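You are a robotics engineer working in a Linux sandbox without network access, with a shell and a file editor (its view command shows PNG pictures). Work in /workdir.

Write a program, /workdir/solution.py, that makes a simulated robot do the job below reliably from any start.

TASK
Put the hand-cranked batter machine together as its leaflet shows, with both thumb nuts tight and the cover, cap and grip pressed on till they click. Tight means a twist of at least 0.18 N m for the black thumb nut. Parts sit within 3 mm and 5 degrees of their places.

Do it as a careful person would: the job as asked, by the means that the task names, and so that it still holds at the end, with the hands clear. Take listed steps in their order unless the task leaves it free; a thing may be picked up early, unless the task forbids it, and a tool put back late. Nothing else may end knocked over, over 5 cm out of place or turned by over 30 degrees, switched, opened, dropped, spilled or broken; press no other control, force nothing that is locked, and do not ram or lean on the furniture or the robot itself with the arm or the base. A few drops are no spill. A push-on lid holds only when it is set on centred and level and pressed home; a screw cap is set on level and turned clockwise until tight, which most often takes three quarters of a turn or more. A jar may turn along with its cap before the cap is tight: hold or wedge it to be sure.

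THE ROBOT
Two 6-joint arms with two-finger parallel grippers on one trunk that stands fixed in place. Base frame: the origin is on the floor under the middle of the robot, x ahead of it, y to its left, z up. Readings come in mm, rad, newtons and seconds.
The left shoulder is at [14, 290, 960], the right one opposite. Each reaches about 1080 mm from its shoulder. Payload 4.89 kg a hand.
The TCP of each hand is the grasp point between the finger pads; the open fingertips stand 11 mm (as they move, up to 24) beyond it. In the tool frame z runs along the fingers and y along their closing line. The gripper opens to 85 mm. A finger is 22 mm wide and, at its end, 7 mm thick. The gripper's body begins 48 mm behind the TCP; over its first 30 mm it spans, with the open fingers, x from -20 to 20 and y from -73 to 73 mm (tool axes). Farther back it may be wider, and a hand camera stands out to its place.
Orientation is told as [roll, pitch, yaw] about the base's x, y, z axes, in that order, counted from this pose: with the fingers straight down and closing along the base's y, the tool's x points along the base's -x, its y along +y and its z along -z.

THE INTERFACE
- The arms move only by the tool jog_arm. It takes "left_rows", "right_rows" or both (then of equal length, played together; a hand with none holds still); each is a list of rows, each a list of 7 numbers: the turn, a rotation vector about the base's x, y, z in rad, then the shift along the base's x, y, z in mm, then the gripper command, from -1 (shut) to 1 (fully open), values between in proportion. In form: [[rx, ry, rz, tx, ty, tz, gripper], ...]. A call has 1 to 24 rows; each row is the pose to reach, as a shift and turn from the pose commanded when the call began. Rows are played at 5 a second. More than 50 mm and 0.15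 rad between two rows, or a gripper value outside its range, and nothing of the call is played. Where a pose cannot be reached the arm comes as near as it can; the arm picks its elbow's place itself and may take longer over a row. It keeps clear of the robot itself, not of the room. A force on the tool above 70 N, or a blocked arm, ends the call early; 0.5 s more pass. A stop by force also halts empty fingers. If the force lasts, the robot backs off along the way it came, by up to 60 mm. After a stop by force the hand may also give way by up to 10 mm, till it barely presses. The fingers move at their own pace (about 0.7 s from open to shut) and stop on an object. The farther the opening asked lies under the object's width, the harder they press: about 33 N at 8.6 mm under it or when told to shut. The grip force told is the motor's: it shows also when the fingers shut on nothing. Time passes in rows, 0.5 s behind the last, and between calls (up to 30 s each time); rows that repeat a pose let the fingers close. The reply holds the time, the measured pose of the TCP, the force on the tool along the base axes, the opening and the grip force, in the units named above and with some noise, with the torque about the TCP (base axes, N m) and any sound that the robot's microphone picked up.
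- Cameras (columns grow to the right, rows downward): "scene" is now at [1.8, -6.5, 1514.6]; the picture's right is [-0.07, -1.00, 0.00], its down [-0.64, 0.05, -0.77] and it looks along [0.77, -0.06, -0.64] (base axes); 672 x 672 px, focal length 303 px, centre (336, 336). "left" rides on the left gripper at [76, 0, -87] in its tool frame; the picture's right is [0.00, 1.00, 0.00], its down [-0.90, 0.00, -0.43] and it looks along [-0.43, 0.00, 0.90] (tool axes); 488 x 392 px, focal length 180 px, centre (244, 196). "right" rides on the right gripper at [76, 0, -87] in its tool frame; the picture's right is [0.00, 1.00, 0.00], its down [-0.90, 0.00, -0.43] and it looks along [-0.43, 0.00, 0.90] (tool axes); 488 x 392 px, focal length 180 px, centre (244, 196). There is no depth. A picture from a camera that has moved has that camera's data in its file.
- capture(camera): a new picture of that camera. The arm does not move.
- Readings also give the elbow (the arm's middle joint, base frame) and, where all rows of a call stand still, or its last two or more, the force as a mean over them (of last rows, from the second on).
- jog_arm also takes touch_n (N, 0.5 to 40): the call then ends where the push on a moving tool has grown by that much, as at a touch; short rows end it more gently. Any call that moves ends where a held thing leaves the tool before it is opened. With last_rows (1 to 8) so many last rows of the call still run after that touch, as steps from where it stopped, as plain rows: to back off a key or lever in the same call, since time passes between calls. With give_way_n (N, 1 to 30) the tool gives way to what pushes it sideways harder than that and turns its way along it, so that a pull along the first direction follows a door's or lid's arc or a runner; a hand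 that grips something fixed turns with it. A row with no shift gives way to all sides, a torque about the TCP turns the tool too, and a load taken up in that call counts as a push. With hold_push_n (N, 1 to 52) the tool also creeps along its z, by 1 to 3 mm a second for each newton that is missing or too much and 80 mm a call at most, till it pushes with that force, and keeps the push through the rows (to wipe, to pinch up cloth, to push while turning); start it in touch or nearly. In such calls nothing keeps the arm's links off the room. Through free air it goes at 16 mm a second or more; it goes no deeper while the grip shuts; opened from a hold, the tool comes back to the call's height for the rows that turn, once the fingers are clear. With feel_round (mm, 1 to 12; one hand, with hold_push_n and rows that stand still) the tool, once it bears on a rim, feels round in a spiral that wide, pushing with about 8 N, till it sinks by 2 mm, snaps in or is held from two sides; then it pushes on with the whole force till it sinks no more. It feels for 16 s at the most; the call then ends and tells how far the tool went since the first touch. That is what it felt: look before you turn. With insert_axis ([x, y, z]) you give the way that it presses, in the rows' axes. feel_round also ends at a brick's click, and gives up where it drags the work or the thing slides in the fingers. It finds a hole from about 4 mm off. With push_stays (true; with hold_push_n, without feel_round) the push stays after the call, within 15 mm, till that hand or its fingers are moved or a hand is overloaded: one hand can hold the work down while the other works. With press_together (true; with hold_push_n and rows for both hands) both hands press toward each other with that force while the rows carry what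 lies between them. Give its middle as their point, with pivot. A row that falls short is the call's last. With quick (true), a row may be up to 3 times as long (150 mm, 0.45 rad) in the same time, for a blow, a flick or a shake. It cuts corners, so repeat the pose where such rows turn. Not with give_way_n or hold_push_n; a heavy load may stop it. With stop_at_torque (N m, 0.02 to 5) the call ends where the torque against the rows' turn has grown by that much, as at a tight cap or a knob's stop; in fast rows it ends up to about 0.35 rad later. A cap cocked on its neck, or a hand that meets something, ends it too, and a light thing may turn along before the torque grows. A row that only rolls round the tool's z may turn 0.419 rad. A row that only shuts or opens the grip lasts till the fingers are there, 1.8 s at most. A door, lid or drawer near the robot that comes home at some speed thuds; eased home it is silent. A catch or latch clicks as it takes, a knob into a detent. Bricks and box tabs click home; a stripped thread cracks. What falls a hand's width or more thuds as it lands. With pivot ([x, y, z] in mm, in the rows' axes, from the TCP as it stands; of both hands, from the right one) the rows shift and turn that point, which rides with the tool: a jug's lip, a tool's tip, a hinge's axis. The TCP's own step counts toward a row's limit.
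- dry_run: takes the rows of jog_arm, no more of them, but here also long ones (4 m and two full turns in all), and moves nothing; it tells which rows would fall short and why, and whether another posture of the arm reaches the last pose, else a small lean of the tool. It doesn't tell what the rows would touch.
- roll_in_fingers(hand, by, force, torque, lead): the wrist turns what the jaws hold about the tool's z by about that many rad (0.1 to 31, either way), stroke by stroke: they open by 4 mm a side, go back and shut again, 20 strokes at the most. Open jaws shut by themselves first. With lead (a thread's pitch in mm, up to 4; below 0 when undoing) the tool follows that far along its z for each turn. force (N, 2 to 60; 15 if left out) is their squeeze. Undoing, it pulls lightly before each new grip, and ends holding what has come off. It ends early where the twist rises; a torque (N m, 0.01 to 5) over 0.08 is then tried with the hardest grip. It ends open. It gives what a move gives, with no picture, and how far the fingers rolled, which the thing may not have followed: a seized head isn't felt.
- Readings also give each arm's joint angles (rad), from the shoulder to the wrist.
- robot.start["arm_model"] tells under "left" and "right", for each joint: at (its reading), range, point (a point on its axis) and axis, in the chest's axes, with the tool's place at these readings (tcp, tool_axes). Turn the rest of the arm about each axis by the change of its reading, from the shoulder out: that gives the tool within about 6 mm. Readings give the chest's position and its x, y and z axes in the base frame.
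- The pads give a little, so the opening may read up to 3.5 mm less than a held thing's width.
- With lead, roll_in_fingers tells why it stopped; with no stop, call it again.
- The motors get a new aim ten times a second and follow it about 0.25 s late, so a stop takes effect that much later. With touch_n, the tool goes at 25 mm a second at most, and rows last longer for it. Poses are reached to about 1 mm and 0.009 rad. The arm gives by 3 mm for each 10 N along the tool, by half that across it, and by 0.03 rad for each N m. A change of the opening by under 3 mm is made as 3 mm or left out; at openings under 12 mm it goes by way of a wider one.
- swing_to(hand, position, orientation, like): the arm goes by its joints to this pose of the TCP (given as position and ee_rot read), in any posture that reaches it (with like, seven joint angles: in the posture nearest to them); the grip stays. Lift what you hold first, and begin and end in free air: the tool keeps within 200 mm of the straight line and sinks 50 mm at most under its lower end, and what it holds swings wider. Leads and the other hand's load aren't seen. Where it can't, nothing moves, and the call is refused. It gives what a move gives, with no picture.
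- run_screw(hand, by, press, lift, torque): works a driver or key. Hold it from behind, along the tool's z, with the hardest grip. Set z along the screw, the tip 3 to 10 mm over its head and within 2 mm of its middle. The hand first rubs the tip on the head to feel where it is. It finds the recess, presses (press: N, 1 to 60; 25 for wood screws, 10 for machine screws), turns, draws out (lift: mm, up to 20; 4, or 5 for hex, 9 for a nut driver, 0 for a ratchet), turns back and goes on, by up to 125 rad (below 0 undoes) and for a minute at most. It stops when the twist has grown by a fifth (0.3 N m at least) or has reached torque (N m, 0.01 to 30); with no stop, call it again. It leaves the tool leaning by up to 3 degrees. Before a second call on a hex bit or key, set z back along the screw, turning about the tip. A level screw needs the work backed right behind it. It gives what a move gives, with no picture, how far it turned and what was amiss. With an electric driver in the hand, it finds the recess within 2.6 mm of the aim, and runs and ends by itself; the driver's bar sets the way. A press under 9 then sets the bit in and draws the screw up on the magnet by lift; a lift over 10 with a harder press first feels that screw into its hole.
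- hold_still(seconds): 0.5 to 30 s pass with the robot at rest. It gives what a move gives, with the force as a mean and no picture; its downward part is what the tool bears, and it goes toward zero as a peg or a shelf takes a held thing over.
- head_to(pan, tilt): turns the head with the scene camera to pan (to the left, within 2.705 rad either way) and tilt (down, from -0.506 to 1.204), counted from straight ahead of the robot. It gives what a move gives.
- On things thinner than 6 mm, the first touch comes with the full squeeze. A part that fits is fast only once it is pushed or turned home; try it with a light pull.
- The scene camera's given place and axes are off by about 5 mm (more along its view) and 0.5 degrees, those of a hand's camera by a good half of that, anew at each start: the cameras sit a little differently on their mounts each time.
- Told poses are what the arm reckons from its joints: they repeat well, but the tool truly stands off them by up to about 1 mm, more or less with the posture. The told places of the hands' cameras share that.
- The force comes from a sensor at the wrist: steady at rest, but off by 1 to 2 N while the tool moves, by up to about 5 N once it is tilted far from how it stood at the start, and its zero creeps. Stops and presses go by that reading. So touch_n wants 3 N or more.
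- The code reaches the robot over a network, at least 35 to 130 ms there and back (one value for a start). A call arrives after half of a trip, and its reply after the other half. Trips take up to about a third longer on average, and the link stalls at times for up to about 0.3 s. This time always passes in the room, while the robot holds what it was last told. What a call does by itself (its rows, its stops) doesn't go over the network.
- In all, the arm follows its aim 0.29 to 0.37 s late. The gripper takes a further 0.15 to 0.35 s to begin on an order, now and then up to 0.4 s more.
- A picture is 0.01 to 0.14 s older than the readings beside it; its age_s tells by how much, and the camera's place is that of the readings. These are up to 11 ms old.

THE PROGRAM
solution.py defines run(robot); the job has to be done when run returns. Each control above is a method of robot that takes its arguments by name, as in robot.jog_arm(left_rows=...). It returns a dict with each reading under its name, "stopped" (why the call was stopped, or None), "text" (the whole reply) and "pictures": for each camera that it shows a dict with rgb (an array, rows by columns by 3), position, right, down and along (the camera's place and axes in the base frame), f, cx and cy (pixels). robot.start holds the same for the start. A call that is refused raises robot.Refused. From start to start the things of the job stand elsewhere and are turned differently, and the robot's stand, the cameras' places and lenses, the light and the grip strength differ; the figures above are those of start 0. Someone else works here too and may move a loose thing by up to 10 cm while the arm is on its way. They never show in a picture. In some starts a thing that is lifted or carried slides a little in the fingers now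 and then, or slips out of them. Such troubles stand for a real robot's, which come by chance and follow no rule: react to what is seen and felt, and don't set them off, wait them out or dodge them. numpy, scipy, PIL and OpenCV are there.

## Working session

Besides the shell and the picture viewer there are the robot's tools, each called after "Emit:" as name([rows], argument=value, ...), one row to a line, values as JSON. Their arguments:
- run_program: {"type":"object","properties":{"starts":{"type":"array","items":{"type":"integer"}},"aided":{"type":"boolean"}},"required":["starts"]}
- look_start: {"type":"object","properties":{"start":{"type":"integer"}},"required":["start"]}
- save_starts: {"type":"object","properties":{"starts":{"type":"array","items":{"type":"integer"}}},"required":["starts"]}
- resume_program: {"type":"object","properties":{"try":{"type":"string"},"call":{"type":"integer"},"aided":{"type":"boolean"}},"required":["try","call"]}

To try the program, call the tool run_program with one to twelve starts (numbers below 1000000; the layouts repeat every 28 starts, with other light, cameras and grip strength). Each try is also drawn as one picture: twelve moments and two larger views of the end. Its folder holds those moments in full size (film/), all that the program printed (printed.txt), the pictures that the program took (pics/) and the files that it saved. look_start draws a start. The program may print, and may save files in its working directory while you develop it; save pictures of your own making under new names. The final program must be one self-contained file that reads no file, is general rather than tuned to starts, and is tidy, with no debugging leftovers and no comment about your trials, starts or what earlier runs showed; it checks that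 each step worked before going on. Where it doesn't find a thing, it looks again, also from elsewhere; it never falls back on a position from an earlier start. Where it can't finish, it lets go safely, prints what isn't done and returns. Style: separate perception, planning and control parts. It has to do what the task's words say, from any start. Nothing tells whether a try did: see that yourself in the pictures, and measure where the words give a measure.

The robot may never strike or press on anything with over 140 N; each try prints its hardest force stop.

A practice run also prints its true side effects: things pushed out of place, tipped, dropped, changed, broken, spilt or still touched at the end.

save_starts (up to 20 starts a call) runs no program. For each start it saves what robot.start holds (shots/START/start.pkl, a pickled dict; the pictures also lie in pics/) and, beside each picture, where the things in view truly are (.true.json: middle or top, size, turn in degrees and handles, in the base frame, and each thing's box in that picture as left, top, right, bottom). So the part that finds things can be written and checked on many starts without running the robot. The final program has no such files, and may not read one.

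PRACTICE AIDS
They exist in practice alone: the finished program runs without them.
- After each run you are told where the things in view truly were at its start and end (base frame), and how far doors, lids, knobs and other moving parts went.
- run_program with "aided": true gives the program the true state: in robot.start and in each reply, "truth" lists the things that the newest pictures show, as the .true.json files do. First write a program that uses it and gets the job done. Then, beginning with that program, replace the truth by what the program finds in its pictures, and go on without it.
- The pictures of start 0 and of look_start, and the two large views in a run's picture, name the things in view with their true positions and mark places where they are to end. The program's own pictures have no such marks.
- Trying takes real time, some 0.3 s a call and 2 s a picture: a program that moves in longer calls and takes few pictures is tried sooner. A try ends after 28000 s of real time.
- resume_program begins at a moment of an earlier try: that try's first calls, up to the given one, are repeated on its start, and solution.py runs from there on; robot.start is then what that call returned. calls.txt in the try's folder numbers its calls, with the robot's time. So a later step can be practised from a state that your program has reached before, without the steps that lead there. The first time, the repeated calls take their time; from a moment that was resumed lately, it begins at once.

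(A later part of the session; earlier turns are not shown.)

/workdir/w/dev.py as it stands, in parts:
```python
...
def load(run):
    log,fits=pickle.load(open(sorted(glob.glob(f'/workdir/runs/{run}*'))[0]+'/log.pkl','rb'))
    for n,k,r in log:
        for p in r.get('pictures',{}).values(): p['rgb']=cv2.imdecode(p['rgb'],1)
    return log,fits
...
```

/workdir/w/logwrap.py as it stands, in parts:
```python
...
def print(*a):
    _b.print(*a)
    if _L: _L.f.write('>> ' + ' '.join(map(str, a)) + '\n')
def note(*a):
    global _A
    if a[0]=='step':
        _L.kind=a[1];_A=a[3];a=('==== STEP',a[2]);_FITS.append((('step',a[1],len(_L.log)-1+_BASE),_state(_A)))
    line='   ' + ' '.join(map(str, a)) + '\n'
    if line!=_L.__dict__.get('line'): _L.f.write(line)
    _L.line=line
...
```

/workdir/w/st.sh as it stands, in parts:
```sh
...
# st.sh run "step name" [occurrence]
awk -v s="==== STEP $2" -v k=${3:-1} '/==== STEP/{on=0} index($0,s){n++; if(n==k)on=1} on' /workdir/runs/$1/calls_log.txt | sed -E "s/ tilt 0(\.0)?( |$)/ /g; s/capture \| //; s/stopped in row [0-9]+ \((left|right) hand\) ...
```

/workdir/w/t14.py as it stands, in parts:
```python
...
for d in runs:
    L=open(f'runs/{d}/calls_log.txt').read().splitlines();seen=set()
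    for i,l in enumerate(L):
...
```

Emit:
run_program(starts=[8,9,10,11,12,13,14,15,16,18,19,20], aided=true)

```text
start 8: the program ran to its end; ended at 816 s after 392 calls; force stops 0; side effects: none; picture: runs/020_start8/film.png
truly, at the start (base frame, mm): batter machine stand middle [805.0, -35.0, 813.0], turned -100.0 degrees; enamel batter bowl middle [685.0, 239.0, 786.0], turned -82.0 degrees; gear bridge middle [910.0, 274.0, 762.0], turned -95.0 degrees; paddle beater middle [944.0, -313.0, 809.0], turned -70.0 degrees; small gear middle [631.0, -216.0, 746.0], turned -62.0 degrees; paddle beater middle [972.0, -389.0, 809.0], turned -70.0 degrees; small gear middle [705.0, -225.0, 746.0], turned -73.0 degrees; large gear middle [636.0, -297.0, 764.0], turned -70.0 degrees; crank arm middle [620.0, 76.0, 755.0], turned -89.0 degrees; black thumb nut middle [672.0, -4.0, 748.0], turned -74.0 degrees; black thumb nut middle [652.0, -53.0, 748.0], turned -101.0 degrees; gear cover middle [775.0, -358.0, 754.0], turned -100.0 degrees; red hub cap middle [851.0, -248.0, 747.0], turned -108.0 degrees; wooden crank grip middle [636.0, -161.0, 758.0], turned -112.0 degrees; drying rest middle [910.0, 274.0, 746.0], turned -95.0 degrees
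truly, at the end (base frame, mm): batter machine stand middle [805.0, -35.0, 813.0], turned -100.0 degrees; enamel batter bowl middle [804.0, -35.0, 802.0], turned -59.0 degrees; gear bridge middle [806.0, -35.0, 874.0], turned -100.0 degrees; paddle beater middle [814.0, 5.0, 839.0], turned -100.0 degrees; small gear middle [800.0, -75.0, 883.0], turned -99.0 degrees; paddle beater middle [800.0, -75.0, 839.0], turned -100.0 degrees; small gear middle [813.0, 5.0, 883.0], turned 80.0 degrees; large gear middle [806.0, -35.0, 899.0], turned -100.0 degrees; crank arm middle [800.0, -61.0, 918.0], turned -101.0 degrees; black thumb nut middle [823.0, 67.0, 882.0], turned -144.0 degrees; black thumb nut middle [787.0, -137.0, 882.0], turned -140.0 degrees; gear cover middle [806.0, -35.0, 888.0], turned -100.0 degrees; red hub cap middle [806.0, -35.0, 922.0], turned -84.0 degrees; wooden crank grip middle [795.0, -89.0, 930.0], turned -115.0 degrees
large gear: it slipped out of the fingers
crank: it slipped out of the fingers
The batter machine is together.

start 9: the program ran to its end; ended at 770 s after 365 calls; force stops 0; side effects: none; picture: runs/020_start9/film.png
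truly, at the start (base frame, mm): batter machine stand middle [791.0, -33.0, 813.0], turned -81.0 degrees; enamel batter bowl middle [715.0, 231.0, 786.0], turned -89.0 degrees; gear bridge middle [880.0, 265.0, 762.0], turned -94.0 degrees; paddle beater middle [902.0, -335.0, 809.0], turned -62.0 degrees; small gear middle [680.0, -239.0, 746.0], turned -70.0 degrees; paddle beater middle [940.0, -407.0, 809.0], turned -62.0 degrees; small gear middle [757.0, -202.0, 746.0], turned -82.0 degrees; large gear middle [652.0, -332.0, 764.0], turned -115.0 degrees; crank arm middle [667.0, 76.0, 755.0], turned -101.0 degrees; black thumb nut middle [649.0, -12.0, 748.0], turned -88.0 degrees; black thumb nut middle [660.0, -65.0, 748.0], turned -72.0 degrees; gear cover middle [757.0, -352.0, 754.0], turned -78.0 degrees; red hub cap middle [805.0, -233.0, 747.0], turned -127.0 degrees; wooden crank grip middle [654.0, -120.0, 758.0], turned -91.0 degrees; beater holder middle [921.0, -371.0, 792.0], turned -62.0 degrees; drying rest middle [880.0, 265.0, 746.0], turned -94.0 degrees
truly, at the end (base frame, mm): batter machine stand middle [790.0, -33.0, 813.0], turned -81.0 degrees; enamel batter bowl middle [789.0, -33.0, 802.0], turned -155.0 degrees; gear bridge middle [790.0, -32.0, 874.0], turned -81.0 degrees; paddle beater middle [784.0, 8.0, 839.0], turned -81.0 degrees; small gear middle [784.0, 9.0, 883.0], turned 99.0 degrees; paddle beater middle [796.0, -72.0, 839.0], turned -81.0 degrees; small gear middle [796.0, -72.0, 883.0], turned -81.0 degrees; large gear middle [790.0, -32.0, 899.0], turned -79.0 degrees; crank arm middle [795.0, -58.0, 918.0], turned -79.0 degrees; black thumb nut middle [775.0, 70.0, 882.0], turned -80.0 degrees; black thumb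 nut middle [806.0, -136.0, 882.0], turned -154.0 degrees; gear cover middle [790.0, -32.0, 888.0], turned -81.0 degrees; red hub cap middle [790.0, -33.0, 922.0], turned -58.0 degrees; wooden crank grip middle [800.0, -87.0, 930.0], turned -80.0 degrees
left small gear: it isn't where it was
The batter machine is together.

start 10: the program ran to its end; ended at 729 s after 364 calls; force stops 0; side effects: none; picture: runs/020_start10/film.png
truly, at the start (base frame, mm): batter machine stand middle [823.0, -25.0, 813.0], turned -95.0 degrees; enamel batter bowl middle [740.0, 216.0, 786.0], turned -84.0 degrees; gear bridge middle [905.0, 260.0, 762.0], turned -88.0 degrees; paddle beater middle [956.0, -325.0, 809.0], turned -73.0 degrees; small gear middle [704.0, -100.0, 746.0], turned -103.0 degrees; paddle beater middle [980.0, -403.0, 809.0], turned -73.0 degrees; small gear middle [659.0, -233.0, 746.0], turned -97.0 degrees; large gear middle [648.0, -319.0, 764.0], turned -109.0 degrees; crank arm middle [703.0, 68.0, 755.0], turned -69.0 degrees; black thumb nut middle [700.0, -33.0, 748.0], turned -70.0 degrees; black thumb nut middle [613.0, 7.0, 748.0], turned -77.0 degrees; gear cover middle [798.0, -344.0, 754.0], turned -75.0 degrees; red hub cap middle [868.0, -204.0, 747.0], turned -78.0 degrees; wooden crank grip middle [653.0, -77.0, 758.0], turned -84.0 degrees; drying rest middle [905.0, 260.0, 746.0], turned -88.0 degrees; samovar urn middle [786.0, -695.0, 796.0], turned -90.0 degrees
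truly, at the end (base frame, mm): batter machine stand middle [823.0, -25.0, 813.0], turned -96.0 degrees; enamel batter bowl middle [822.0, -24.0, 802.0], turned -55.0 degrees; gear bridge middle [823.0, -25.0, 874.0], turned -96.0 degrees; paddle beater middle [828.0, 16.0, 839.0], turned -96.0 degrees; small gear middle [828.0, 17.0, 883.0], turned 84.0 degrees; paddle beater middle [819.0, -64.0, 839.0], turned -96.0 degrees; small gear middle [820.0, -65.0, 883.0], turned -95.0 degrees; large gear middle [823.0, -24.0, 899.0], turned -97.0 degrees; crank arm middle [820.0, -50.0, 918.0], turned -96.0 degrees; black thumb nut middle [833.0, 79.0, 882.0], turned -106.0 degrees; black thumb nut middle [813.0, -128.0, 882.0], turned -83.0 degrees; gear cover middle [823.0, -25.0, 888.0], turned -96.0 degrees; red hub cap middle [823.0, -25.0, 922.0], turned -40.0 degrees; wooden crank grip middle [817.0, -79.0, 930.0], turned -70.0 degrees
grip: it isn't where it was
The batter machine is together.

start 11: the program ran to its end; ended at 902 s after 425 calls; force stops 0; side effects: none; picture: runs/020_start11/film.png
truly, at the start (base frame, mm): batter machine stand middle [782.0, -22.0, 813.0], turned -89.0 degrees; enamel batter bowl middle [699.0, 274.0, 786.0], turned -77.0 degrees; gear bridge middle [926.0, 110.0, 762.0], turned -82.0 degrees; paddle beater middle [922.0, -321.0, 809.0], turned -62.0 degrees; small gear middle [634.0, -210.0, 746.0], turned -87.0 degrees; paddle beater middle [960.0, -392.0, 809.0], turned -62.0 degrees; small gear middle [742.0, -185.0, 746.0], turned -84.0 degrees; large gear middle [654.0, -319.0, 764.0], turned -120.0 degrees; crank arm middle [659.0, 68.0, 755.0], turned -111.0 degrees; black thumb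 nut middle [652.0, -9.0, 748.0], turned -121.0 degrees; black thumb nut middle [667.0, -69.0, 748.0], turned -97.0 degrees; gear cover middle [760.0, -334.0, 754.0], turned -85.0 degrees; red hub cap middle [913.0, -122.0, 747.0], turned -110.0 degrees; wooden crank grip middle [684.0, -215.0, 758.0], turned -114.0 degrees; beater holder middle [941.0, -357.0, 792.0], turned -62.0 degrees
truly, at the end (base frame, mm): batter machine stand middle [782.0, -22.0, 813.0], turned -89.0 degrees; enamel batter bowl middle [782.0, -23.0, 802.0], turned -123.0 degrees; gear bridge middle [782.0, -23.0, 874.0], turned -89.0 degrees; paddle beater middle [780.0, 18.0, 839.0], turned -103.0 degrees; small gear middle [783.0, -64.0, 883.0], turned -108.0 degrees; paddle beater middle [783.0, -63.0, 839.0], turned -105.0 degrees; small gear middle [780.0, 18.0, 883.0], turned 72.0 degrees; large gear middle [782.0, -22.0, 898.0], turned -76.0 degrees; crank arm middle [789.0, -47.0, 918.0], turned -73.0 degrees; black thumb nut middle [781.0, 82.0, 882.0], turned -87.0 degrees; black thumb nut middle [783.0, -126.0, 882.0], turned -136.0 degrees; gear cover middle [782.0, -23.0, 888.0], turned -89.0 degrees; red hub cap middle [782.0, -22.0, 921.0], turned -167.0 degrees; wooden crank grip middle [624.0, -132.0, 752.0], turned -68.0 degrees
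bridge: it slipped out of the fingers
grip: it doesn't click
grip: it slipped out of the fingers
grip: the fingers didn't close on it as they should
Stopped: the grip failed 3 times
Not done: grip

start 12: the program ran to its end; ended at 722 s after 344 calls; force stops 0; side effects: none; picture: runs/020_start12/film.png
truly, at the start (base frame, mm): batter machine stand middle [760.0, 12.0, 813.0], turned -88.0 degrees; enamel batter bowl middle [713.0, 273.0, 786.0], turned -109.0 degrees; gear bridge middle [905.0, 159.0, 762.0], turned -101.0 degrees; paddle beater middle [922.0, -293.0, 809.0], turned -86.0 degrees; small gear middle [629.0, -199.0, 746.0], turned -82.0 degrees; paddle beater middle [928.0, -374.0, 809.0], turned -86.0 degrees; small gear middle [704.0, -179.0, 746.0], turned -59.0 degrees; large gear middle [650.0, -283.0, 764.0], turned -102.0 degrees; crank arm middle [642.0, 101.0, 755.0], turned -85.0 degrees; black thumb nut middle [652.0, 24.0, 748.0], turned -100.0 degrees; black thumb nut middle [762.0, -155.0, 748.0], turned -89.0 degrees; gear cover middle [801.0, -364.0, 754.0], turned -73.0 degrees; red hub cap middle [882.0, -225.0, 747.0], turned -118.0 degrees; wooden crank grip middle [746.0, -235.0, 758.0], turned -64.0 degrees; drying rest middle [905.0, 159.0, 746.0], turned -101.0 degrees
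truly, at the end (base frame, mm): batter machine stand middle [760.0, 12.0, 813.0], turned -88.0 degrees; enamel batter bowl middle [760.0, 11.0, 802.0], turned -135.0 degrees; gear bridge middle [760.0, 11.0, 874.0], turned -88.0 degrees; paddle beater middle [758.0, 52.0, 839.0], turned -93.0 degrees; small gear middle [762.0, -30.0, 883.0], turned -95.0 degrees; paddle beater middle [762.0, -29.0, 839.0], turned -92.0 degrees; small gear middle [758.0, 53.0, 883.0], turned 87.0 degrees; large gear middle [760.0, 11.0, 899.0], turned -81.0 degrees; crank arm middle [764.0, -15.0, 918.0], turned -81.0 degrees; black thumb nut middle [757.0, 116.0, 882.0], turned -111.0 degrees; black thumb nut middle [763.0, -92.0, 882.0], turned -146.0 degrees; gear cover middle [760.0, 11.0, 888.0], turned -88.0 degrees; red hub cap middle [760.0, 11.0, 922.0], turned -23.0 degrees; wooden crank grip middle [768.0, -44.0, 930.0], turned -58.0 degrees
The batter machine is together.

start 13: the program ran to its end; ended at 844 s after 411 calls; force stops 0; side effects: none; picture: runs/020_start13/film.png
truly, at the start (base frame, mm): batter machine stand middle [757.0, -2.0, 813.0], turned -91.0 degrees; enamel batter bowl middle [705.0, 251.0, 786.0], turned -95.0 degrees; gear bridge middle [918.0, 135.0, 762.0], turned -83.0 degrees; paddle beater middle [905.0, -229.0, 809.0], turned -71.0 degrees; small gear middle [611.0, -206.0, 746.0], turned -90.0 degrees; paddle beater middle [930.0, -306.0, 809.0], turned -71.0 degrees; small gear middle [771.0, -164.0, 746.0], turned -101.0 degrees; large gear middle [667.0, -287.0, 764.0], turned -92.0 degrees; crank arm middle [603.0, 11.0, 755.0], turned -89.0 degrees; black thumb nut middle [654.0, 97.0, 748.0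], turned -105.0 degrees; black thumb nut middle [715.0, -173.0, 748.0], turned -88.0 degrees; gear cover middle [795.0, -318.0, 754.0], turned -89.0 degrees; red hub cap middle [879.0, -105.0, 747.0], turned -100.0 degrees; wooden crank grip middle [658.0, -123.0, 758.0], turned -88.0 degrees; beater holder middle [917.0, -268.0, 792.0], turned -71.0 degrees
truly, at the end (base frame, mm): batter machine stand middle [756.0, -2.0, 813.0], turned -91.0 degrees; enamel batter bowl middle [755.0, -3.0, 802.0], turned -130.0 degrees; gear bridge middle [756.0, -2.0, 874.0], turned -91.0 degrees; paddle beater middle [756.0, 39.0, 839.0], turned -104.0 degrees; small gear middle [756.0, -43.0, 883.0], turned -106.0 degrees; paddle beater middle [756.0, -42.0, 839.0], turned -104.0 degrees; small gear middle [756.0, 39.0, 883.0], turned 72.0 degrees; large gear middle [756.0, -2.0, 898.0], turned -80.0 degrees; crank arm middle [760.0, -28.0, 918.0], turned -80.0 degrees; black thumb nut middle [758.0, 102.0, 882.0], turned -148.0 degrees; black thumb nut middle [754.0, -106.0, 882.0], turned -97.0 degrees; gear cover middle [756.0, -2.0, 888.0], turned -91.0 degrees; red hub cap middle [756.0, -2.0, 921.0], turned -95.0 degrees; wooden crank grip middle [778.0, -181.0, 752.0], turned 82.0 degrees
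grip: it doesn't click
grip: the fingers didn't close on it as they should
grip: it isn't where it was
Stopped: the grip failed 3 times
Not done: grip

start 14: the program ran to its end; ended at 843 s after 396 calls; force stops 0; side effects: cm knob on the floor; picture: runs/020_start14/film.png
truly, at the start (base frame, mm): batter machine stand middle [765.0, -41.0, 813.0], turned -95.0 degrees; enamel batter bowl middle [694.0, 276.0, 786.0], turned -87.0 degrees; gear bridge middle [893.0, 223.0, 762.0], turned -94.0 degrees; paddle beater middle [941.0, -339.0, 809.0], turned -121.0 degrees; small gear middle [647.0, -186.0, 746.0], turned -96.0 degrees; paddle beater middle [899.0, -409.0, 809.0], turned -121.0 degrees; small gear middle [709.0, -221.0, 746.0], turned -89.0 degrees; large gear middle [683.0, -313.0, 764.0], turned -101.0 degrees; crank arm middle [649.0, 96.0, 755.0], turned -88.0 degrees; black thumb nut middle [639.0, 2.0, 748.0], turned -99.0 degrees; black thumb nut middle [623.0, -70.0, 748.0], turned -73.0 degrees; gear cover middle [779.0, -376.0, 754.0], turned -98.0 degrees; red hub cap middle [876.0, -234.0, 747.0], turned -72.0 degrees; wooden crank grip middle [652.0, -130.0, 758.0], turned -83.0 degrees; beater holder middle [920.0, -374.0, 792.0], turned -121.0 degrees
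truly, at the end (base frame, mm): batter machine stand middle [765.0, -41.0, 813.0], turned -95.0 degrees; enamel batter bowl middle [765.0, -41.0, 802.0], turned -136.0 degrees; gear bridge middle [764.0, -41.0, 874.0], turned -95.0 degrees; paddle beater middle [767.0, 0.0, 839.0], turned -108.0 degrees; small gear middle [767.0, 0.0, 883.0], turned 69.0 degrees; paddle beater middle [762.0, -81.0, 839.0], turned -107.0 degrees; small gear middle [761.0, -82.0, 883.0], turned -112.0 degrees; large gear middle [765.0, -41.0, 898.0], turned -83.0 degrees; crank arm middle [768.0, -66.0, 918.0], turned -81.0 degrees; black thumb nut middle [774.0, 62.0, 882.0], turned -107.0 degrees; black thumb nut middle [756.0, -145.0, 882.0], turned -20.0 degrees; gear cover middle [764.0, -41.0, 888.0], turned -95.0 degrees; red hub cap middle [765.0, -41.0, 921.0], turned 58.0 degrees
grip: it doesn't click
Stopped: nowhere to be seen: grip
Not done: grip

start 15: the program ran to its end; ended at 786 s after 372 calls; force stops 0; side effects: none; picture: runs/020_start15/film.png
truly, at the start (base frame, mm): batter machine stand middle [806.0, -49.0, 813.0], turned -93.0 degrees; enamel batter bowl middle [701.0, 259.0, 786.0], turned -102.0 degrees; gear bridge middle [883.0, 249.0, 762.0], turned -77.0 degrees; paddle beater middle [883.0, -261.0, 809.0], turned -70.0 degrees; small gear middle [623.0, -244.0, 746.0], turned -69.0 degrees; paddle beater middle [910.0, -338.0, 809.0], turned -70.0 degrees; small gear middle [707.0, -253.0, 746.0], turned -86.0 degrees; large gear middle [642.0, -312.0, 764.0], turned -91.0 degrees; crank arm middle [633.0, 107.0, 755.0], turned -94.0 degrees; black thumb nut middle [654.0, 25.0, 748.0], turned -98.0 degrees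; black thumb nut middle [698.0, -21.0, 748.0], turned -90.0 degrees; gear cover middle [775.0, -330.0, 754.0], turned -90.0 degrees; red hub cap middle [694.0, -131.0, 747.0], turned -82.0 degrees; wooden crank grip middle [635.0, -188.0, 758.0], turned -124.0 degrees; beater holder middle [896.0, -300.0, 792.0], turned -70.0 degrees; samovar urn middle [786.0, -695.0, 796.0], turned -90.0 degrees
truly, at the end (base frame, mm): batter machine stand middle [806.0, -49.0, 813.0], turned -93.0 degrees; enamel batter bowl middle [805.0, -48.0, 802.0], turned -179.0 degrees; gear bridge middle [805.0, -48.0, 874.0], turned -93.0 degrees; paddle beater middle [807.0, -7.0, 839.0], turned -95.0 degrees; paddle beater middle [803.0, -88.0, 839.0], turned -94.0 degrees; small gear middle [807.0, -7.0, 883.0], turned 83.0 degrees; large gear middle [805.0, -48.0, 899.0], turned -90.0 degrees; crank arm middle [805.0, -74.0, 918.0], turned -90.0 degrees; black thumb nut middle [799.0, -152.0, 882.0], turned -81.0 degrees; black thumb nut middle [812.0, 55.0, 882.0], turned -107.0 degrees; gear cover middle [805.0, -48.0, 888.0], turned -93.0 degrees; red hub cap middle [805.0, -48.0, 922.0], turned -44.0 degrees; wooden crank grip middle [805.0, -103.0, 930.0], turned -125.0 degrees
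left beater: it slipped out of the fingers
The batter machine is together.

start 16: the program ran to its end; ended at 1118 s after 527 calls; force stops 0; side effects: none; picture: runs/020_start16/film.png
truly, at the start (base frame, mm): batter machine stand middle [758.0, -9.0, 813.0], turned -85.0 degrees; enamel batter bowl middle [705.0, 244.0, 786.0], turned -79.0 degrees; gear bridge middle [912.0, 182.0, 762.0], turned -100.0 degrees; paddle beater middle [885.0, -338.0, 809.0], turned -95.0 degrees; small gear middle [628.0, -210.0, 746.0], turned -66.0 degrees; paddle beater middle [878.0, -419.0, 809.0], turned -95.0 degrees; small gear middle [691.0, -169.0, 746.0], turned -91.0 degrees; large gear middle [685.0, -324.0, 764.0], turned -69.0 degrees; crank arm middle [612.0, 77.0, 755.0], turned -100.0 degrees; black thumb nut middle [649.0, -9.0, 748.0], turned -97.0 degrees; black thumb nut middle [746.0, -185.0, 748.0], turned -56.0 degrees; gear cover middle [778.0, -344.0, 754.0], turned -90.0 degrees; red hub cap middle [887.0, -173.0, 747.0], turned -98.0 degrees; wooden crank grip middle [732.0, -239.0, 758.0], turned -74.0 degrees; drying rest middle [912.0, 182.0, 746.0], turned -100.0 degrees
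truly, at the end (base frame, mm): batter machine stand middle [758.0, -9.0, 813.0], turned -85.0 degrees; enamel batter bowl middle [757.0, -9.0, 802.0], turned -103.0 degrees; gear bridge middle [758.0, -9.0, 874.0], turned -85.0 degrees; paddle beater middle [754.0, 31.0, 839.0], turned -123.0 degrees; small gear middle [762.0, -50.0, 883.0], turned -131.0 degrees; paddle beater middle [763.0, -50.0, 839.0], turned -127.0 degrees; small gear middle [754.0, 31.0, 883.0], turned 53.0 degrees; large gear middle [758.0, -9.0, 898.0], turned -59.0 degrees; crank arm middle [773.0, -31.0, 919.0], turned -56.0 degrees; black thumb nut middle [748.0, 95.0, 882.0], turned -122.0 degrees; black thumb nut middle [767.0, -112.0, 882.0], turned -81.0 degrees; gear cover middle [758.0, -10.0, 889.0], turned -84.0 degrees; red hub cap middle [758.0, -9.0, 921.0], turned -56.0 degrees; wooden crank grip middle [963.0, -152.0, 752.0], turned -6.0 degrees; beater holder middle [881.0, -378.0, 792.0], turned -95.0 degrees
bridge: it doesn't go in
right small gear: it slipped out of the fingers
cap: the fingers didn't close on it as they should
grip: it doesn't click
grip: the fingers didn't close on it as they should
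grip: the fingers didn't close on it as they should
Stopped: the grip failed 3 times
Not done: grip

start 18: the program ran to its end; ended at 750 s after 349 calls; force stops 0; side effects: none; picture: runs/020_start18/film.png
truly, at the start (base frame, mm): batter machine stand middle [760.0, -31.0, 813.0], turned -93.0 degrees; enamel batter bowl middle [722.0, 261.0, 786.0], turned -80.0 degrees; gear bridge middle [882.0, 241.0, 762.0], turned -84.0 degrees; paddle beater middle [946.0, -297.0, 809.0], turned -96.0 degrees; small gear middle [640.0, -201.0, 746.0], turned -75.0 degrees; paddle beater middle [938.0, -377.0, 809.0], turned -96.0 degrees; small gear middle [704.0, -189.0, 746.0], turned -87.0 degrees; large gear middle [655.0, -299.0, 764.0], turned -79.0 degrees; crank arm middle [638.0, 93.0, 755.0], turned -91.0 degrees; black thumb nut middle [639.0, 3.0, 748.0], turned -97.0 degrees; black thumb nut middle [625.0, -64.0, 748.0], turned -112.0 degrees; gear cover middle [781.0, -315.0, 754.0], turned -121.0 degrees; wooden crank grip middle [647.0, -145.0, 758.0], turned -108.0 degrees
truly, at the end (base frame, mm): batter machine stand middle [760.0, -31.0, 813.0], turned -93.0 degrees; enamel batter bowl middle [760.0, -32.0, 802.0], turned -127.0 degrees; gear bridge middle [760.0, -31.0, 874.0], turned -93.0 degrees; paddle beater middle [761.0, 9.0, 839.0], turned -98.0 degrees; small gear middle [759.0, -73.0, 883.0], turned -100.0 degrees; paddle beater middle [758.0, -72.0, 839.0], turned -98.0 degrees; small gear middle [761.0, 10.0, 883.0], turned 78.0 degrees; large gear middle [760.0, -31.0, 899.0], turned -87.0 degrees; crank arm middle [761.0, -57.0, 918.0], turned -87.0 degrees; black thumb nut middle [766.0,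 73.0, 882.0], turned -112.0 degrees; black thumb nut middle [754.0, -135.0, 882.0], turned -77.0 degrees; gear cover middle [760.0, -31.0, 888.0], turned -93.0 degrees; red hub cap middle [760.0, -32.0, 922.0], turned -81.0 degrees; wooden crank grip middle [763.0, -86.0, 930.0], turned -106.0 degrees
The batter machine is together.

start 19: the program ran to its end; ended at 815 s after 400 calls; force stops 0; side effects: none; picture: runs/020_start19/film.png
truly, at the start (base frame, mm): batter machine stand middle [769.0, -47.0, 813.0], turned -88.0 degrees; enamel batter bowl middle [688.0, 264.0, 786.0], turned -90.0 degrees; gear bridge middle [896.0, 234.0, 762.0], turned -97.0 degrees; paddle beater middle [886.0, -288.0, 809.0], turned -84.0 degrees; small gear middle [621.0, -197.0, 746.0], turned -112.0 degrees; paddle beater middle [894.0, -368.0, 809.0], turned -84.0 degrees; small gear middle [713.0, -222.0, 746.0], turned -93.0 degrees; large gear middle [638.0, -282.0, 764.0], turned -82.0 degrees; crank arm middle [659.0, 81.0, 755.0], turned -85.0 degrees; black thumb nut middle [627.0, -6.0, 748.0], turned -85.0 degrees; black thumb nut middle [625.0, -77.0, 748.0], turned -84.0 degrees; gear cover middle [733.0, -332.0, 754.0], turned -96.0 degrees; wooden crank grip middle [662.0, -137.0, 758.0], turned -69.0 degrees; beater holder middle [890.0, -328.0, 792.0], turned -84.0 degrees; samovar urn middle [786.0, -695.0, 796.0], turned -90.0 degrees
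truly, at the end (base frame, mm): batter machine stand middle [769.0, -47.0, 813.0], turned -88.0 degrees; enamel batter bowl middle [769.0, -48.0, 802.0], turned -148.0 degrees; gear bridge middle [769.0, -48.0, 874.0], turned -88.0 degrees; paddle beater middle [767.0, -7.0, 839.0], turned -91.0 degrees; small gear middle [772.0, -89.0, 883.0], turned -89.0 degrees; paddle beater middle [771.0, -88.0, 839.0], turned -89.0 degrees; small gear middle [767.0, -6.0, 883.0], turned 88.0 degrees; large gear middle [769.0, -47.0, 898.0], turned -83.0 degrees; crank arm middle [772.0, -73.0, 918.0], turned -83.0 degrees; black thumb nut middle [766.0, 57.0, 882.0], turned -67.0 degrees; black thumb nut middle [773.0, -151.0, 882.0], turned -52.0 degrees; gear cover middle [769.0, -48.0, 888.0], turned -88.0 degrees; red hub cap middle [769.0, -47.0, 921.0], turned -47.0 degrees; wooden crank grip middle [669.0, -202.0, 752.0], turned -31.0 degrees
left small gear: the fingers met something on their way down
grip: it isn't where it was
grip: the fingers didn't close on it as they should
grip: the fingers didn't close on it as they should
Stopped: the grip failed 3 times
Not done: grip

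start 20: the program ran to its end; ended at 887 s after 379 calls; force stops 0; side effects: none; picture: runs/020_start20/film.png
truly, at the start (base frame, mm): batter machine stand middle [772.0, -39.0, 813.0], turned -101.0 degrees; enamel batter bowl middle [706.0, 267.0, 786.0], turned -85.0 degrees; gear bridge middle [912.0, 278.0, 762.0], turned -83.0 degrees; paddle beater middle [892.0, -321.0, 809.0], turned -77.0 degrees; small gear middle [613.0, -175.0, 746.0], turned -86.0 degrees; paddle beater middle [911.0, -400.0, 809.0], turned -77.0 degrees; small gear middle [730.0, -219.0, 746.0], turned -90.0 degrees; large gear middle [682.0, -287.0, 764.0], turned -98.0 degrees; crank arm middle [621.0, 89.0, 755.0], turned -80.0 degrees; black thumb nut middle [636.0, 15.0, 748.0], turned -99.0 degrees; black thumb nut middle [625.0, -78.0, 748.0], turned -80.0 degrees; gear cover middle [769.0, -345.0, 754.0], turned -89.0 degrees; red hub cap middle [919.0, -80.0, 747.0], turned -91.0 degrees; wooden crank grip middle [627.0, -128.0, 758.0], turned -89.0 degrees; drying rest middle [912.0, 278.0, 746.0], turned -83.0 degrees; beater holder middle [901.0, -360.0, 792.0], turned -77.0 degrees
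truly, at the end (base frame, mm): batter machine stand middle [772.0, -39.0, 813.0], turned -101.0 degrees; enamel batter bowl middle [771.0, -39.0, 802.0], turned -135.0 degrees; gear bridge middle [772.0, -40.0, 874.0], turned -101.0 degrees; paddle beater middle [778.0, 0.0, 839.0], turned -113.0 degrees; small gear middle [765.0, -80.0, 883.0], turned -116.0 degrees; paddle beater middle [765.0, -80.0, 839.0], turned -114.0 degrees; small gear middle [778.0, 1.0, 883.0], turned 65.0 degrees; large gear middle [772.0, -39.0, 898.0], turned -89.0 degrees; crank arm middle [772.0, -65.0, 918.0], turned -89.0 degrees; black thumb nut middle [792.0, 63.0, 882.0], turned -93.0 degrees; black thumb nut middle [752.0, -141.0, 882.0], turned -126.0 degrees; gear cover middle [772.0, -40.0, 888.0], turned -101.0 degrees; red hub cap middle [919.0, -69.0, 747.0], turned -95.0 degrees; wooden crank grip middle [627.0, -128.0, 758.0], turned -89.0 degrees
cap: it doesn't go in
cap: the fingers didn't close on it as they should
cap: the fingers didn't close on it as they should
Stopped: the cap failed 3 times
Not done: cap, grip
```

```bash
cd /workdir && cat > w/tr.py <<'E'
"""tr.py RUN NAME: true pose of a thing whenever it changes"""
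import sys,pickle,re
d='/workdir/runs/'+sys.argv[1];log,f=pickle.load(open(d+'/log.pkl','rb'));step={};s='';base=None
for l in open(d+'/calls_log.txt'):
    if '==== STEP' in l:s=l.split('STEP')[1].strip()
    if l[0]=='#':
        n=int(l[1:].split()[0]);base=n-1 if base is None else base;step[n-base]=s
for name in sys.argv[2:]:
    seen=[];out=[]
    for i,(n,k,r) in enumerate(log):
        if n!='capture':continue
        for t in r.get('truth',[]):
            if name in t['name'] and 'holder' not in t['name'].replace(name,''):
                v=(*t['centre'],t['yaw'],t['tilt'])
                if not any(max(abs(a-b) for a,b in zip(v,w))<=1 for w in seen[-4:]):
                    seen.append(v);out.append('#%d[%s] %g,%g,%g y%g t%g'%(i+base,''.join(w[0] for w in step[i].split()[:-1])+(step[i].split() or [''])[-1],*v))
    print(sys.argv[1][4:],name+':',' '.join(out))
E
for s in 11 14 16 20; do python w/tr.py 020_start$s "large gear"; done; python w/tr.py 020_start19 "grip" "small gear"; python w/tr.py 020_start20 "hub cap";  python w/tr.py 020_start16 "hub cap" cover; grep -h -B1 "slipped" runs/020*/calls_log.txt | grep '#' | cut -c1-75
```

```text
start11 large gear: #3[] 654,-319,764 y-120 t0 #256[lgear] 804,-22,946 y-89 t0 #260[lgear] 782,-23,898 y-90 t0 #337[cap] 782,-23,898 y-81 t0 #375[grip] 782,-22,898 y-77 t0
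start14 large gear: #3[] 683,-313,764 y-101 t0 #237[lgear] 787,-43,950 y-95 t0 #241[lgear] 765,-41,898 y-95 t0 #312[cap] 764,-40,898 y-90 t0 #330[cap] 765,-41,898 y-86 t0 #366[grip] 765,-41,898 y-83 t0
start16 large gear: #3[] 685,-324,764 y-69 t0 #328[lgear] 781,-8,946 y-85 t0 #334[lgear] 758,-10,899 y-85 t0 #432[cap] 758,-9,898 y-74 t0 #459[grip] 758,-10,898 y-67 t0 #484[grip] 758,-9,898 y-59 t0
start20 large gear: #3[] 682,-287,764 y-98 t0 #237[lgear] 774,-18,941 y-101 t1 #243[lgear] 772,-40,898 y-100 t0 #246[lgear] 771,-40,898 y-98 t0 #292[crank] 771,-40,898 y-96 t0 #316[cap] 772,-40,898 y-93 t0 #324[cap] 771,-39,898 y-90 t0
start19 grip: #3[] 662,-137,758 y-69 t0 #98[rtnut] 668,-209,752 y-40 t80 #193[lsgear] 667,-208,752 y-32 t81 #380[grip] 668,-206,752 y-31 t81
start19 small gear: #3[] 621,-197,746 y-112 t0 #3[] 713,-222,746 y-93 t0 #217[lsgear] 767,-8,931 y92 t0 #221[lsgear] 768,-7,883 y92 t0 #237[rsgear] 773,-89,930 y-88 t0 #241[rsgear] 771,-89,883 y-88 t0 #332[cap] 768,-6,883 y90 t0 #349[cap] 767,-6,883 y88 t0
start20 hub cap: #3[] 919,-80,747 y-91 t0 #306[cap] 771,-40,959 y-159 t0 #316[cap] 770,-39,957 y-159 t3 #324[cap] 771,-38,959 y-160 t1 #338[cap] 918,-79,747 y-93 t0 #361[cap] 919,-73,747 y-89 t0
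start16 hub cap: #3[] 887,-173,747 y-98 t0 #397[cap] 804,-194,747 y-97 t0 #416[cap] 758,-10,959 y-76 t0 #432[cap] 758,-9,921 y-71 t0 #451[grip] 758,-9,921 y-69 t0 #459[grip] 758,-10,921 y-64 t0 #484[grip] 758,-9,921 y-56 t0
start16 cover: #3[] 778,-344,754 y-90 t0 #348[cover] 791,-69,958 y-85 t0 #364[cover] 758,-9,888 y-85 t0
#38 79s l n12  p 906.4,90.8,877.5 r 0.003,-0.173,-1.449 F -0.3,0.8,0.3 T -0
#401 855s r n19 touch_=5.0 p 775.9,-81.2,972.6 r -0.003,-0.002,0.255 F -1.3
#153 382s r n22 touch_=12.0 p 878.8,-262.7,910.7 r 0,-0.18,0.344 F -0.3,0,-
#281 644s r n11  p 677.3,-150.9,853.3 r -0.005,0.002,-0.056 F -0.5,1,0.3 T 
#233 532s r n15  p 710.7,-195.5,896.2 r 0.002,-0.174,0.143 F -0.5,-1.2,-0.2
#304 657s r n12  p 712.4,6.1,906.9 r -0.002,-0.005,1.49 F -1.1,-0.4,0.7 T 0
```

```bash
cd /workdir && cat > w/st.sh <<'E'
#!/bin/bash
# st.sh run "step name" [occurrence] [cols]
awk -v s="==== STEP $2" -v k=${3:-1} '/==== STEP/{on=0} index($0,s){n++; if(n==k)on=1} on' /workdir/runs/$1/calls_log.txt | grep -v "^   found\|^     or " | sed -E "s/ tilt 0(\.0)?( |$)/ /g; s/capture \| //; s/stopped in row [0-9]+ \((left|right) hand\): //; s/'stopped': //; s/ insert=\[0, 0, -1\]//; s/ T [-0-9.]+,[-0-9.]+,/ Tz/; s/ r (-?0(\.00[0-9])?,){2}/ r /; s/ [0-9]+s ([lr]) n/ \1/; s/  +/ /g" | cut -c1-${4:-150}
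E
bash w/st.sh 020_start20 cap 1 | head -24; bash w/st.sh 020_start20 cap 2 | tail -11;  bash w/st.sh 020_start19 "left small gear" 1 | tail -12
```

```text
 ==== STEP cap
 plan cap ('right', 43) 919.3 -88.1 770.0 yaw 90.0 tilt 20.0 room 17 cost 4.8 set yaw 22
#296 r1 p 769.1,-64.9,976.8 r 0.03,-0.016,1.475 F -0.5,-0.3,-0.2 Tz-0.01 w28.8 
#297 r1 p 769.2,-64.9,976.7 r 0.03,-0.016,1.475 F -0.7,-0.4,0 Tz-0.03 w42.9 
#298 r8 p 919.4,-88.4,815.4 r 0.002,-0.347,1.569 F -0.5,-0.8,0.3 Tz-0.02 w42.9 
#299 TRUE 919,-80 z740 yaw -91 
 sight cap 918.8 -79.8 740.0 yaw -0.0 q 0.97 moved 0.6
#300 r1 p 919.4,-88.4,805.2 r 0.002,-0.345,1.569 F -0.4,-0.7,0.2 Tz-0.02 w42.9 
#301 r8 touch_=8.0 p 919.2,-88.3,770 r 0.002,-0.345,1.569 F -0.3,-0.5,0.1 Tz-0.02 w42.9 
#302 r1 p 919.2,-88.3,770.3 r 0,-0.354,1.569 F 0,-0.4,0.4 Tz0 w20.0 
#303 TRUE 919,-80 z740 yaw -91 
 gripped cap 918.6 -80.6 740.0 yaw 0.0 tilt 1.0 q 1.00 nominal 918.6 -79.7 740.0 yaw 0.0 tilt 1.0
#304 r3 touch_=12.0 p 918.9,-88.4,785 r 0,-0.354,1.569 F -0.5,-0.7,-1 Tz-0.04 w20.0 
#305 r13 p 763.3,-42.7,981.7 r 0.004,-0.348,0.391 F 0.3,-1,-0.2 Tz0.06 w20.0 
#306 TRUE 771,-40 z951 yaw -159 
 carried cap 769.7 -39.7 951.8 yaw -67.5 -> 769.6 -39.6 951.4 yaw -67.5 n 76 from 58 to 60
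 sight bridge 770.8 -39.5 864.0 yaw -100.6 q 0.80 moved 0.3
 goal 770.7 -39.2 912.3 yaw -67.9 tool 763.5 -42.1 942.0 yaw 22.1 tilt 20.0
#307 r1 p 763.3,-41.8,981.9 r -0.002,-0.354,0.384 F 0,-1,-0.1 Tz0.06 w20.0 
#308 r2 p 763.3,-41.8,967.3 r -0.002,-0.354,0.384 F -0.3,-1.1,-0.1 Tz0.06 w20.0 
#309 r14 touch_=5.0 p 763.3,-42.1,945.9 r -0.002,-0.354,0.384 F -0.5,-0.7,1.3 Tz0.05 w20.0 {'touch'}
 gap [-0.1 -0. 2.4]
#310 r4 hold_p=7.0 p 763.3,-42.1,945.8 r -0.002,-0.359,0.384 F -0.7,-1,7.1 Tz0.06 w20.0 
#311 r2 p 763.3,-42.1,945.9 r -0.002,-0.354,0.384 F -0.1,-0.6,1 Tz0.05 w20.0 
#349 r1 p 519.9,-400.1,1029.8 r 0.003 F -0.5,-0.1,-0.2 Tz0 w85.1 
#350 r1 p 519.9,-400.1,1029.8 r 0.003 F -0.5,-0.2,-0.1 Tz-0.01 w43.2 
#351 r16 p 917.6,-90.2,815.3 r 0.004,-0.485,1.571 F -0.3,-0.7,0.4 Tz-0.01 w43.2 
#352 TRUE 918,-79 z740 yaw -93 
 sight cap 917.9 -79.7 740.0 yaw -0.0 q 0.92 moved 0.9
#353 r1 p 918.3,-91.4,805.7 r 0.002,-0.485,1.571 F -0.3,-0.6,0.5 Tz-0.01 w43.2 
#354 r8 touch_=8.0 p 917.8,-91.4,770 r 0.002,-0.485,1.571 F -0.5,-0.5,0.2 Tz-0.02 w43.2 
#355 r1 p 918,-92.6,773.4 r -0.005,-0.492,1.573 F -2.8,-2.2,8 Tz-0.02 w0.0 
#356 r1 p 918.2,-92.5,773.3 r -0.002,-0.489,1.571 F -0.3,-0.5,0.2 Tz-0.03 w43.2 
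#357 r4 p 917.8,-91.4,814.7 r -0.002,-0.489,1.571 F -0.2,-0.2,0.2 Tz-0.01 w43.2 
>> cap: the fingers didn't close on it as they should
#184 TRUE 621,-197 z740 yaw -112 | TRUE 713,-222 z740 yaw -93 
 sight small gear 713.3 -221.5 740.0 yaw -12.7 q 0.78 moved 1.6
 square 10.7
 plan small gear ('right', 55) 713.3 -221.5 766.4 yaw 77.3 room 23 cost 1.1 set yaw -98
#185 r12 p 713.4,-221.9,812 r 1.345 F 0.2,-0.2,0.2 Tz0.01 w54.8 
#186 TRUE 621,-197 z740 yaw -112 | TRUE 713,-222 z740 yaw -93 
 sight small gear 713.6 -222.3 740.0 yaw -92.8 q 0.66 moved 0.8
 square 0.3
#187 r1 p 713.4,-221.9,801.3 r 1.346 F 0.1,-0.6,0.5 Tz0.03 w54.8 
#188 r7 touch_=8.0 p 714.6,-222.4,777.1 r 1.346 F 0.7,-1,1.6 Tz0.03 w54.8 {'touch'}
#189 r4 p 713.3,-222.4,822.5 r 1.346 F 0,-0.3,0 Tz-0.01 w54.8 
>> left small gear: the fingers met something on their way down
```

```bash
cd /workdir && python - <<'E'
import pickle
for s in (8,11,12,13,16,18,20):
    log,f=pickle.load(open(f'runs/020_start{s}/log.pkl','rb'));steps={k[2]:k[1] for k,_ in f if isinstance(k,tuple)};out=[];on=False
    for i,(n,k,r) in enumerate(log):
        if 'time_s' in r:t=r['time_s']
        if n=='capture' and on:
            out+=['%d:%g'%(t,x['yaw']) for x in r['truth'] if x['name']=='large gear' and 890<x['centre'][2]<902]
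        if on and 'hold_push_n' in k: out.append('F' if 'feel_round' in k else 'p')
        if i in steps:
            on|=steps[i]=='large gear'
            if on: out.append('['+steps[i][:5]+']')
    print(s,' '.join(out))
E
bash w/st.sh 020_start19 "right thumb nut" 1 | head -8;  python w/tr.py 020_start10 grip;  python w/tr.py 020_start9 "small gear"; bash w/st.sh 020_start16 "cap" 1 | tail -8
```

```text
8 [large] [large] 591:-100 595:-100 [cover] 602:-100 608:-100 615:-100 p p 641:-100 [crank] 648:-100 652:-100 [crank] 664:-100 666:-100 674:-100 676:-100 692:-100 697:-100 703:-100 F 716:-100 719:-100 [cap] 731:-100 736:-100 742:-100 p p p 770:-100 [grip] 775:-100 781:-100 786:-100 p p 811:-100
11 [large] 601:-90 605:-89 [cover] 612:-89 617:-89 624:-89 p 647:-89 [crank] 654:-89 659:-89 665:-89 673:-90 676:-90 [cap] 683:-90 688:-90 694:-90 p F p p 739:-81 [grip] 744:-81 750:-81 755:-81 F p p p p p [grip] 805:-77 808:-77 818:-77 821:-77 835:-77 838:-77 843:-77 849:-77 [grip] 859:-76 862:-76 870:-76 872:-76 886:-76 889:-76
12 [large] 530:-88 534:-88 [cover] 541:-88 547:-88 553:-88 p 577:-88 [crank] 583:-88 588:-88 594:-88 602:-89 605:-89 [cap] 612:-89 617:-89 624:-89 p F p p 667:-83 [grip] 673:-83 678:-83 684:-83 F p p 718:-81
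13 [large] 547:-91 551:-91 [cover] 558:-91 563:-91 570:-91 p p 595:-92 [crank] 601:-92 606:-92 611:-92 p 621:-91 624:-91 [cap] 631:-91 636:-91 641:-91 p F 672:-82 p F p p p 718:-80 [grip] 724:-80 728:-80 734:-80 p p p p p [grip] 768:-80 771:-80 781:-80 784:-80 799:-80 801:-80 [grip] 814:-80 817:-80 824:-80 826:-80 840:-80
16 [large] p 737:-85 741:-84 [cover] 748:-84 753:-84 760:-84 p p 787:-84 [crank] 793:-84 798:-84 804:-84 p 814:-84 818:-84 [cap] 824:-84 [cap] 838:-84 841:-84 848:-84 851:-84 865:-84 870:-84 877:-84 F p 915:-74 [grip] 920:-74 925:-74 931:-74 F 958:-73 F 987:-67 F p p p p p [grip] 1029:-59 1032:-59 1040:-59 1043:-59 1058:-59 1060:-59 [grip] 1074:-59 1077:-59 1084:-59 1087:-59 1102:-59 1105:-59
18 [large] 555:-93 559:-93 [cover] 566:-93 572:-93 579:-93 p 603:-93 [crank] 609:-93 614:-93 620:-93 F 635:-91 638:-91 [cap] 645:-91 650:-91 656:-91 p F p p p 704:-86 [grip] 710:-86 715:-86 721:-86 p p 746:-87
20 [large] F 566:-100 570:-98 [cover] 577:-98 583:-98 590:-98 p p 618:-98 [crank] 624:-98 630:-98 636:-98 p F 665:-96 669:-97 [cap] 676:-97 682:-97 689:-97 p F 721:-93 F 750:-90 F [cap] 794:-89 797:-89 807:-89 810:-89 827:-89 [cap] 843:-89 846:-89 854:-89 857:-89 873:-89
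 ==== STEP right thumb nut
 plan nut ('right', 51.5) 627.1 -77.0 768.7 yaw -30.0 room 13 cost 1.1 set yaw 17
#94 l12 p 519.8,399.6,1030 r 0 F -0.9,0.1,-0.3 Tz-0.01 w42.4 
#95 r1 p 520,-399.6,1029.5 r 0.002 F -0.6,0.1,0.1 Tz-0.01 w85.2 
#96 r1 p 520,-399.6,1029.5 r 0.002 F -0.7,0.2,0.1 Tz-0.01 w51.1 
#97 r12 p 627.1,-76.5,813.8 r -0.522 F -0.5,-0.3,0.4 Tz-0.01 w51.1 
#98 TRUE 766,57 z874 yaw -67 | TRUE 625,-77 z740 yaw -84 
 sight nut 625.5 -77.1 740.0 yaw 0.0 q 0.95 moved 1.6
start10 grip: #3[] 653,-77,758 y-84 t0 #51[ltnut] 625,-148,759 y-81 t7 #55[ltnut] 625,-150,758 y-81 t0 #349[grip] 817,-79,978 y-73 t0 #363[grip] 817,-79,930 y-70 t2
start9 small gear: #3[] 680,-239,746 y-70 t0 #3[] 757,-202,746 y-82 t0 #187[lsgear] 685,-169,746 y-87 t0 #214[lsgear] 783,9,931 y99 t0 #218[lsgear] 784,9,883 y99 t0 #234[rsgear] 796,-72,931 y-81 t0 #238[rsgear] 796,-72,883 y-81 t0
#388 TRUE 887,-173 z740 yaw -98 
 sight cap 886.7 -173.6 740.0 yaw -0.0 q 0.99 moved 1.0
#389 r1 p 886,-173.7,803.5 r -1.312 F -0.5,1.5,0.9 Tz0.02 w42.8 
#390 r8 touch_=8.0 p 886.4,-173.8,768.1 r -1.312 F -0.3,1.8,1 Tz0.01 w42.8 
#391 r1 p 886.4,-173.8,768.1 r -1.312 F -0.3,1.7,1 Tz0.02 w0.0 
#392 r1 p 886.4,-173.8,768.1 r -1.312 F -0.4,1.7,0.8 Tz0.01 w43.2 
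#393 r4 p 886.4,-173.6,813.1 r -1.312 F -0.8,1.3,0.5 Tz0 w43.2 
>> cap: the fingers didn't close on it as they should
```

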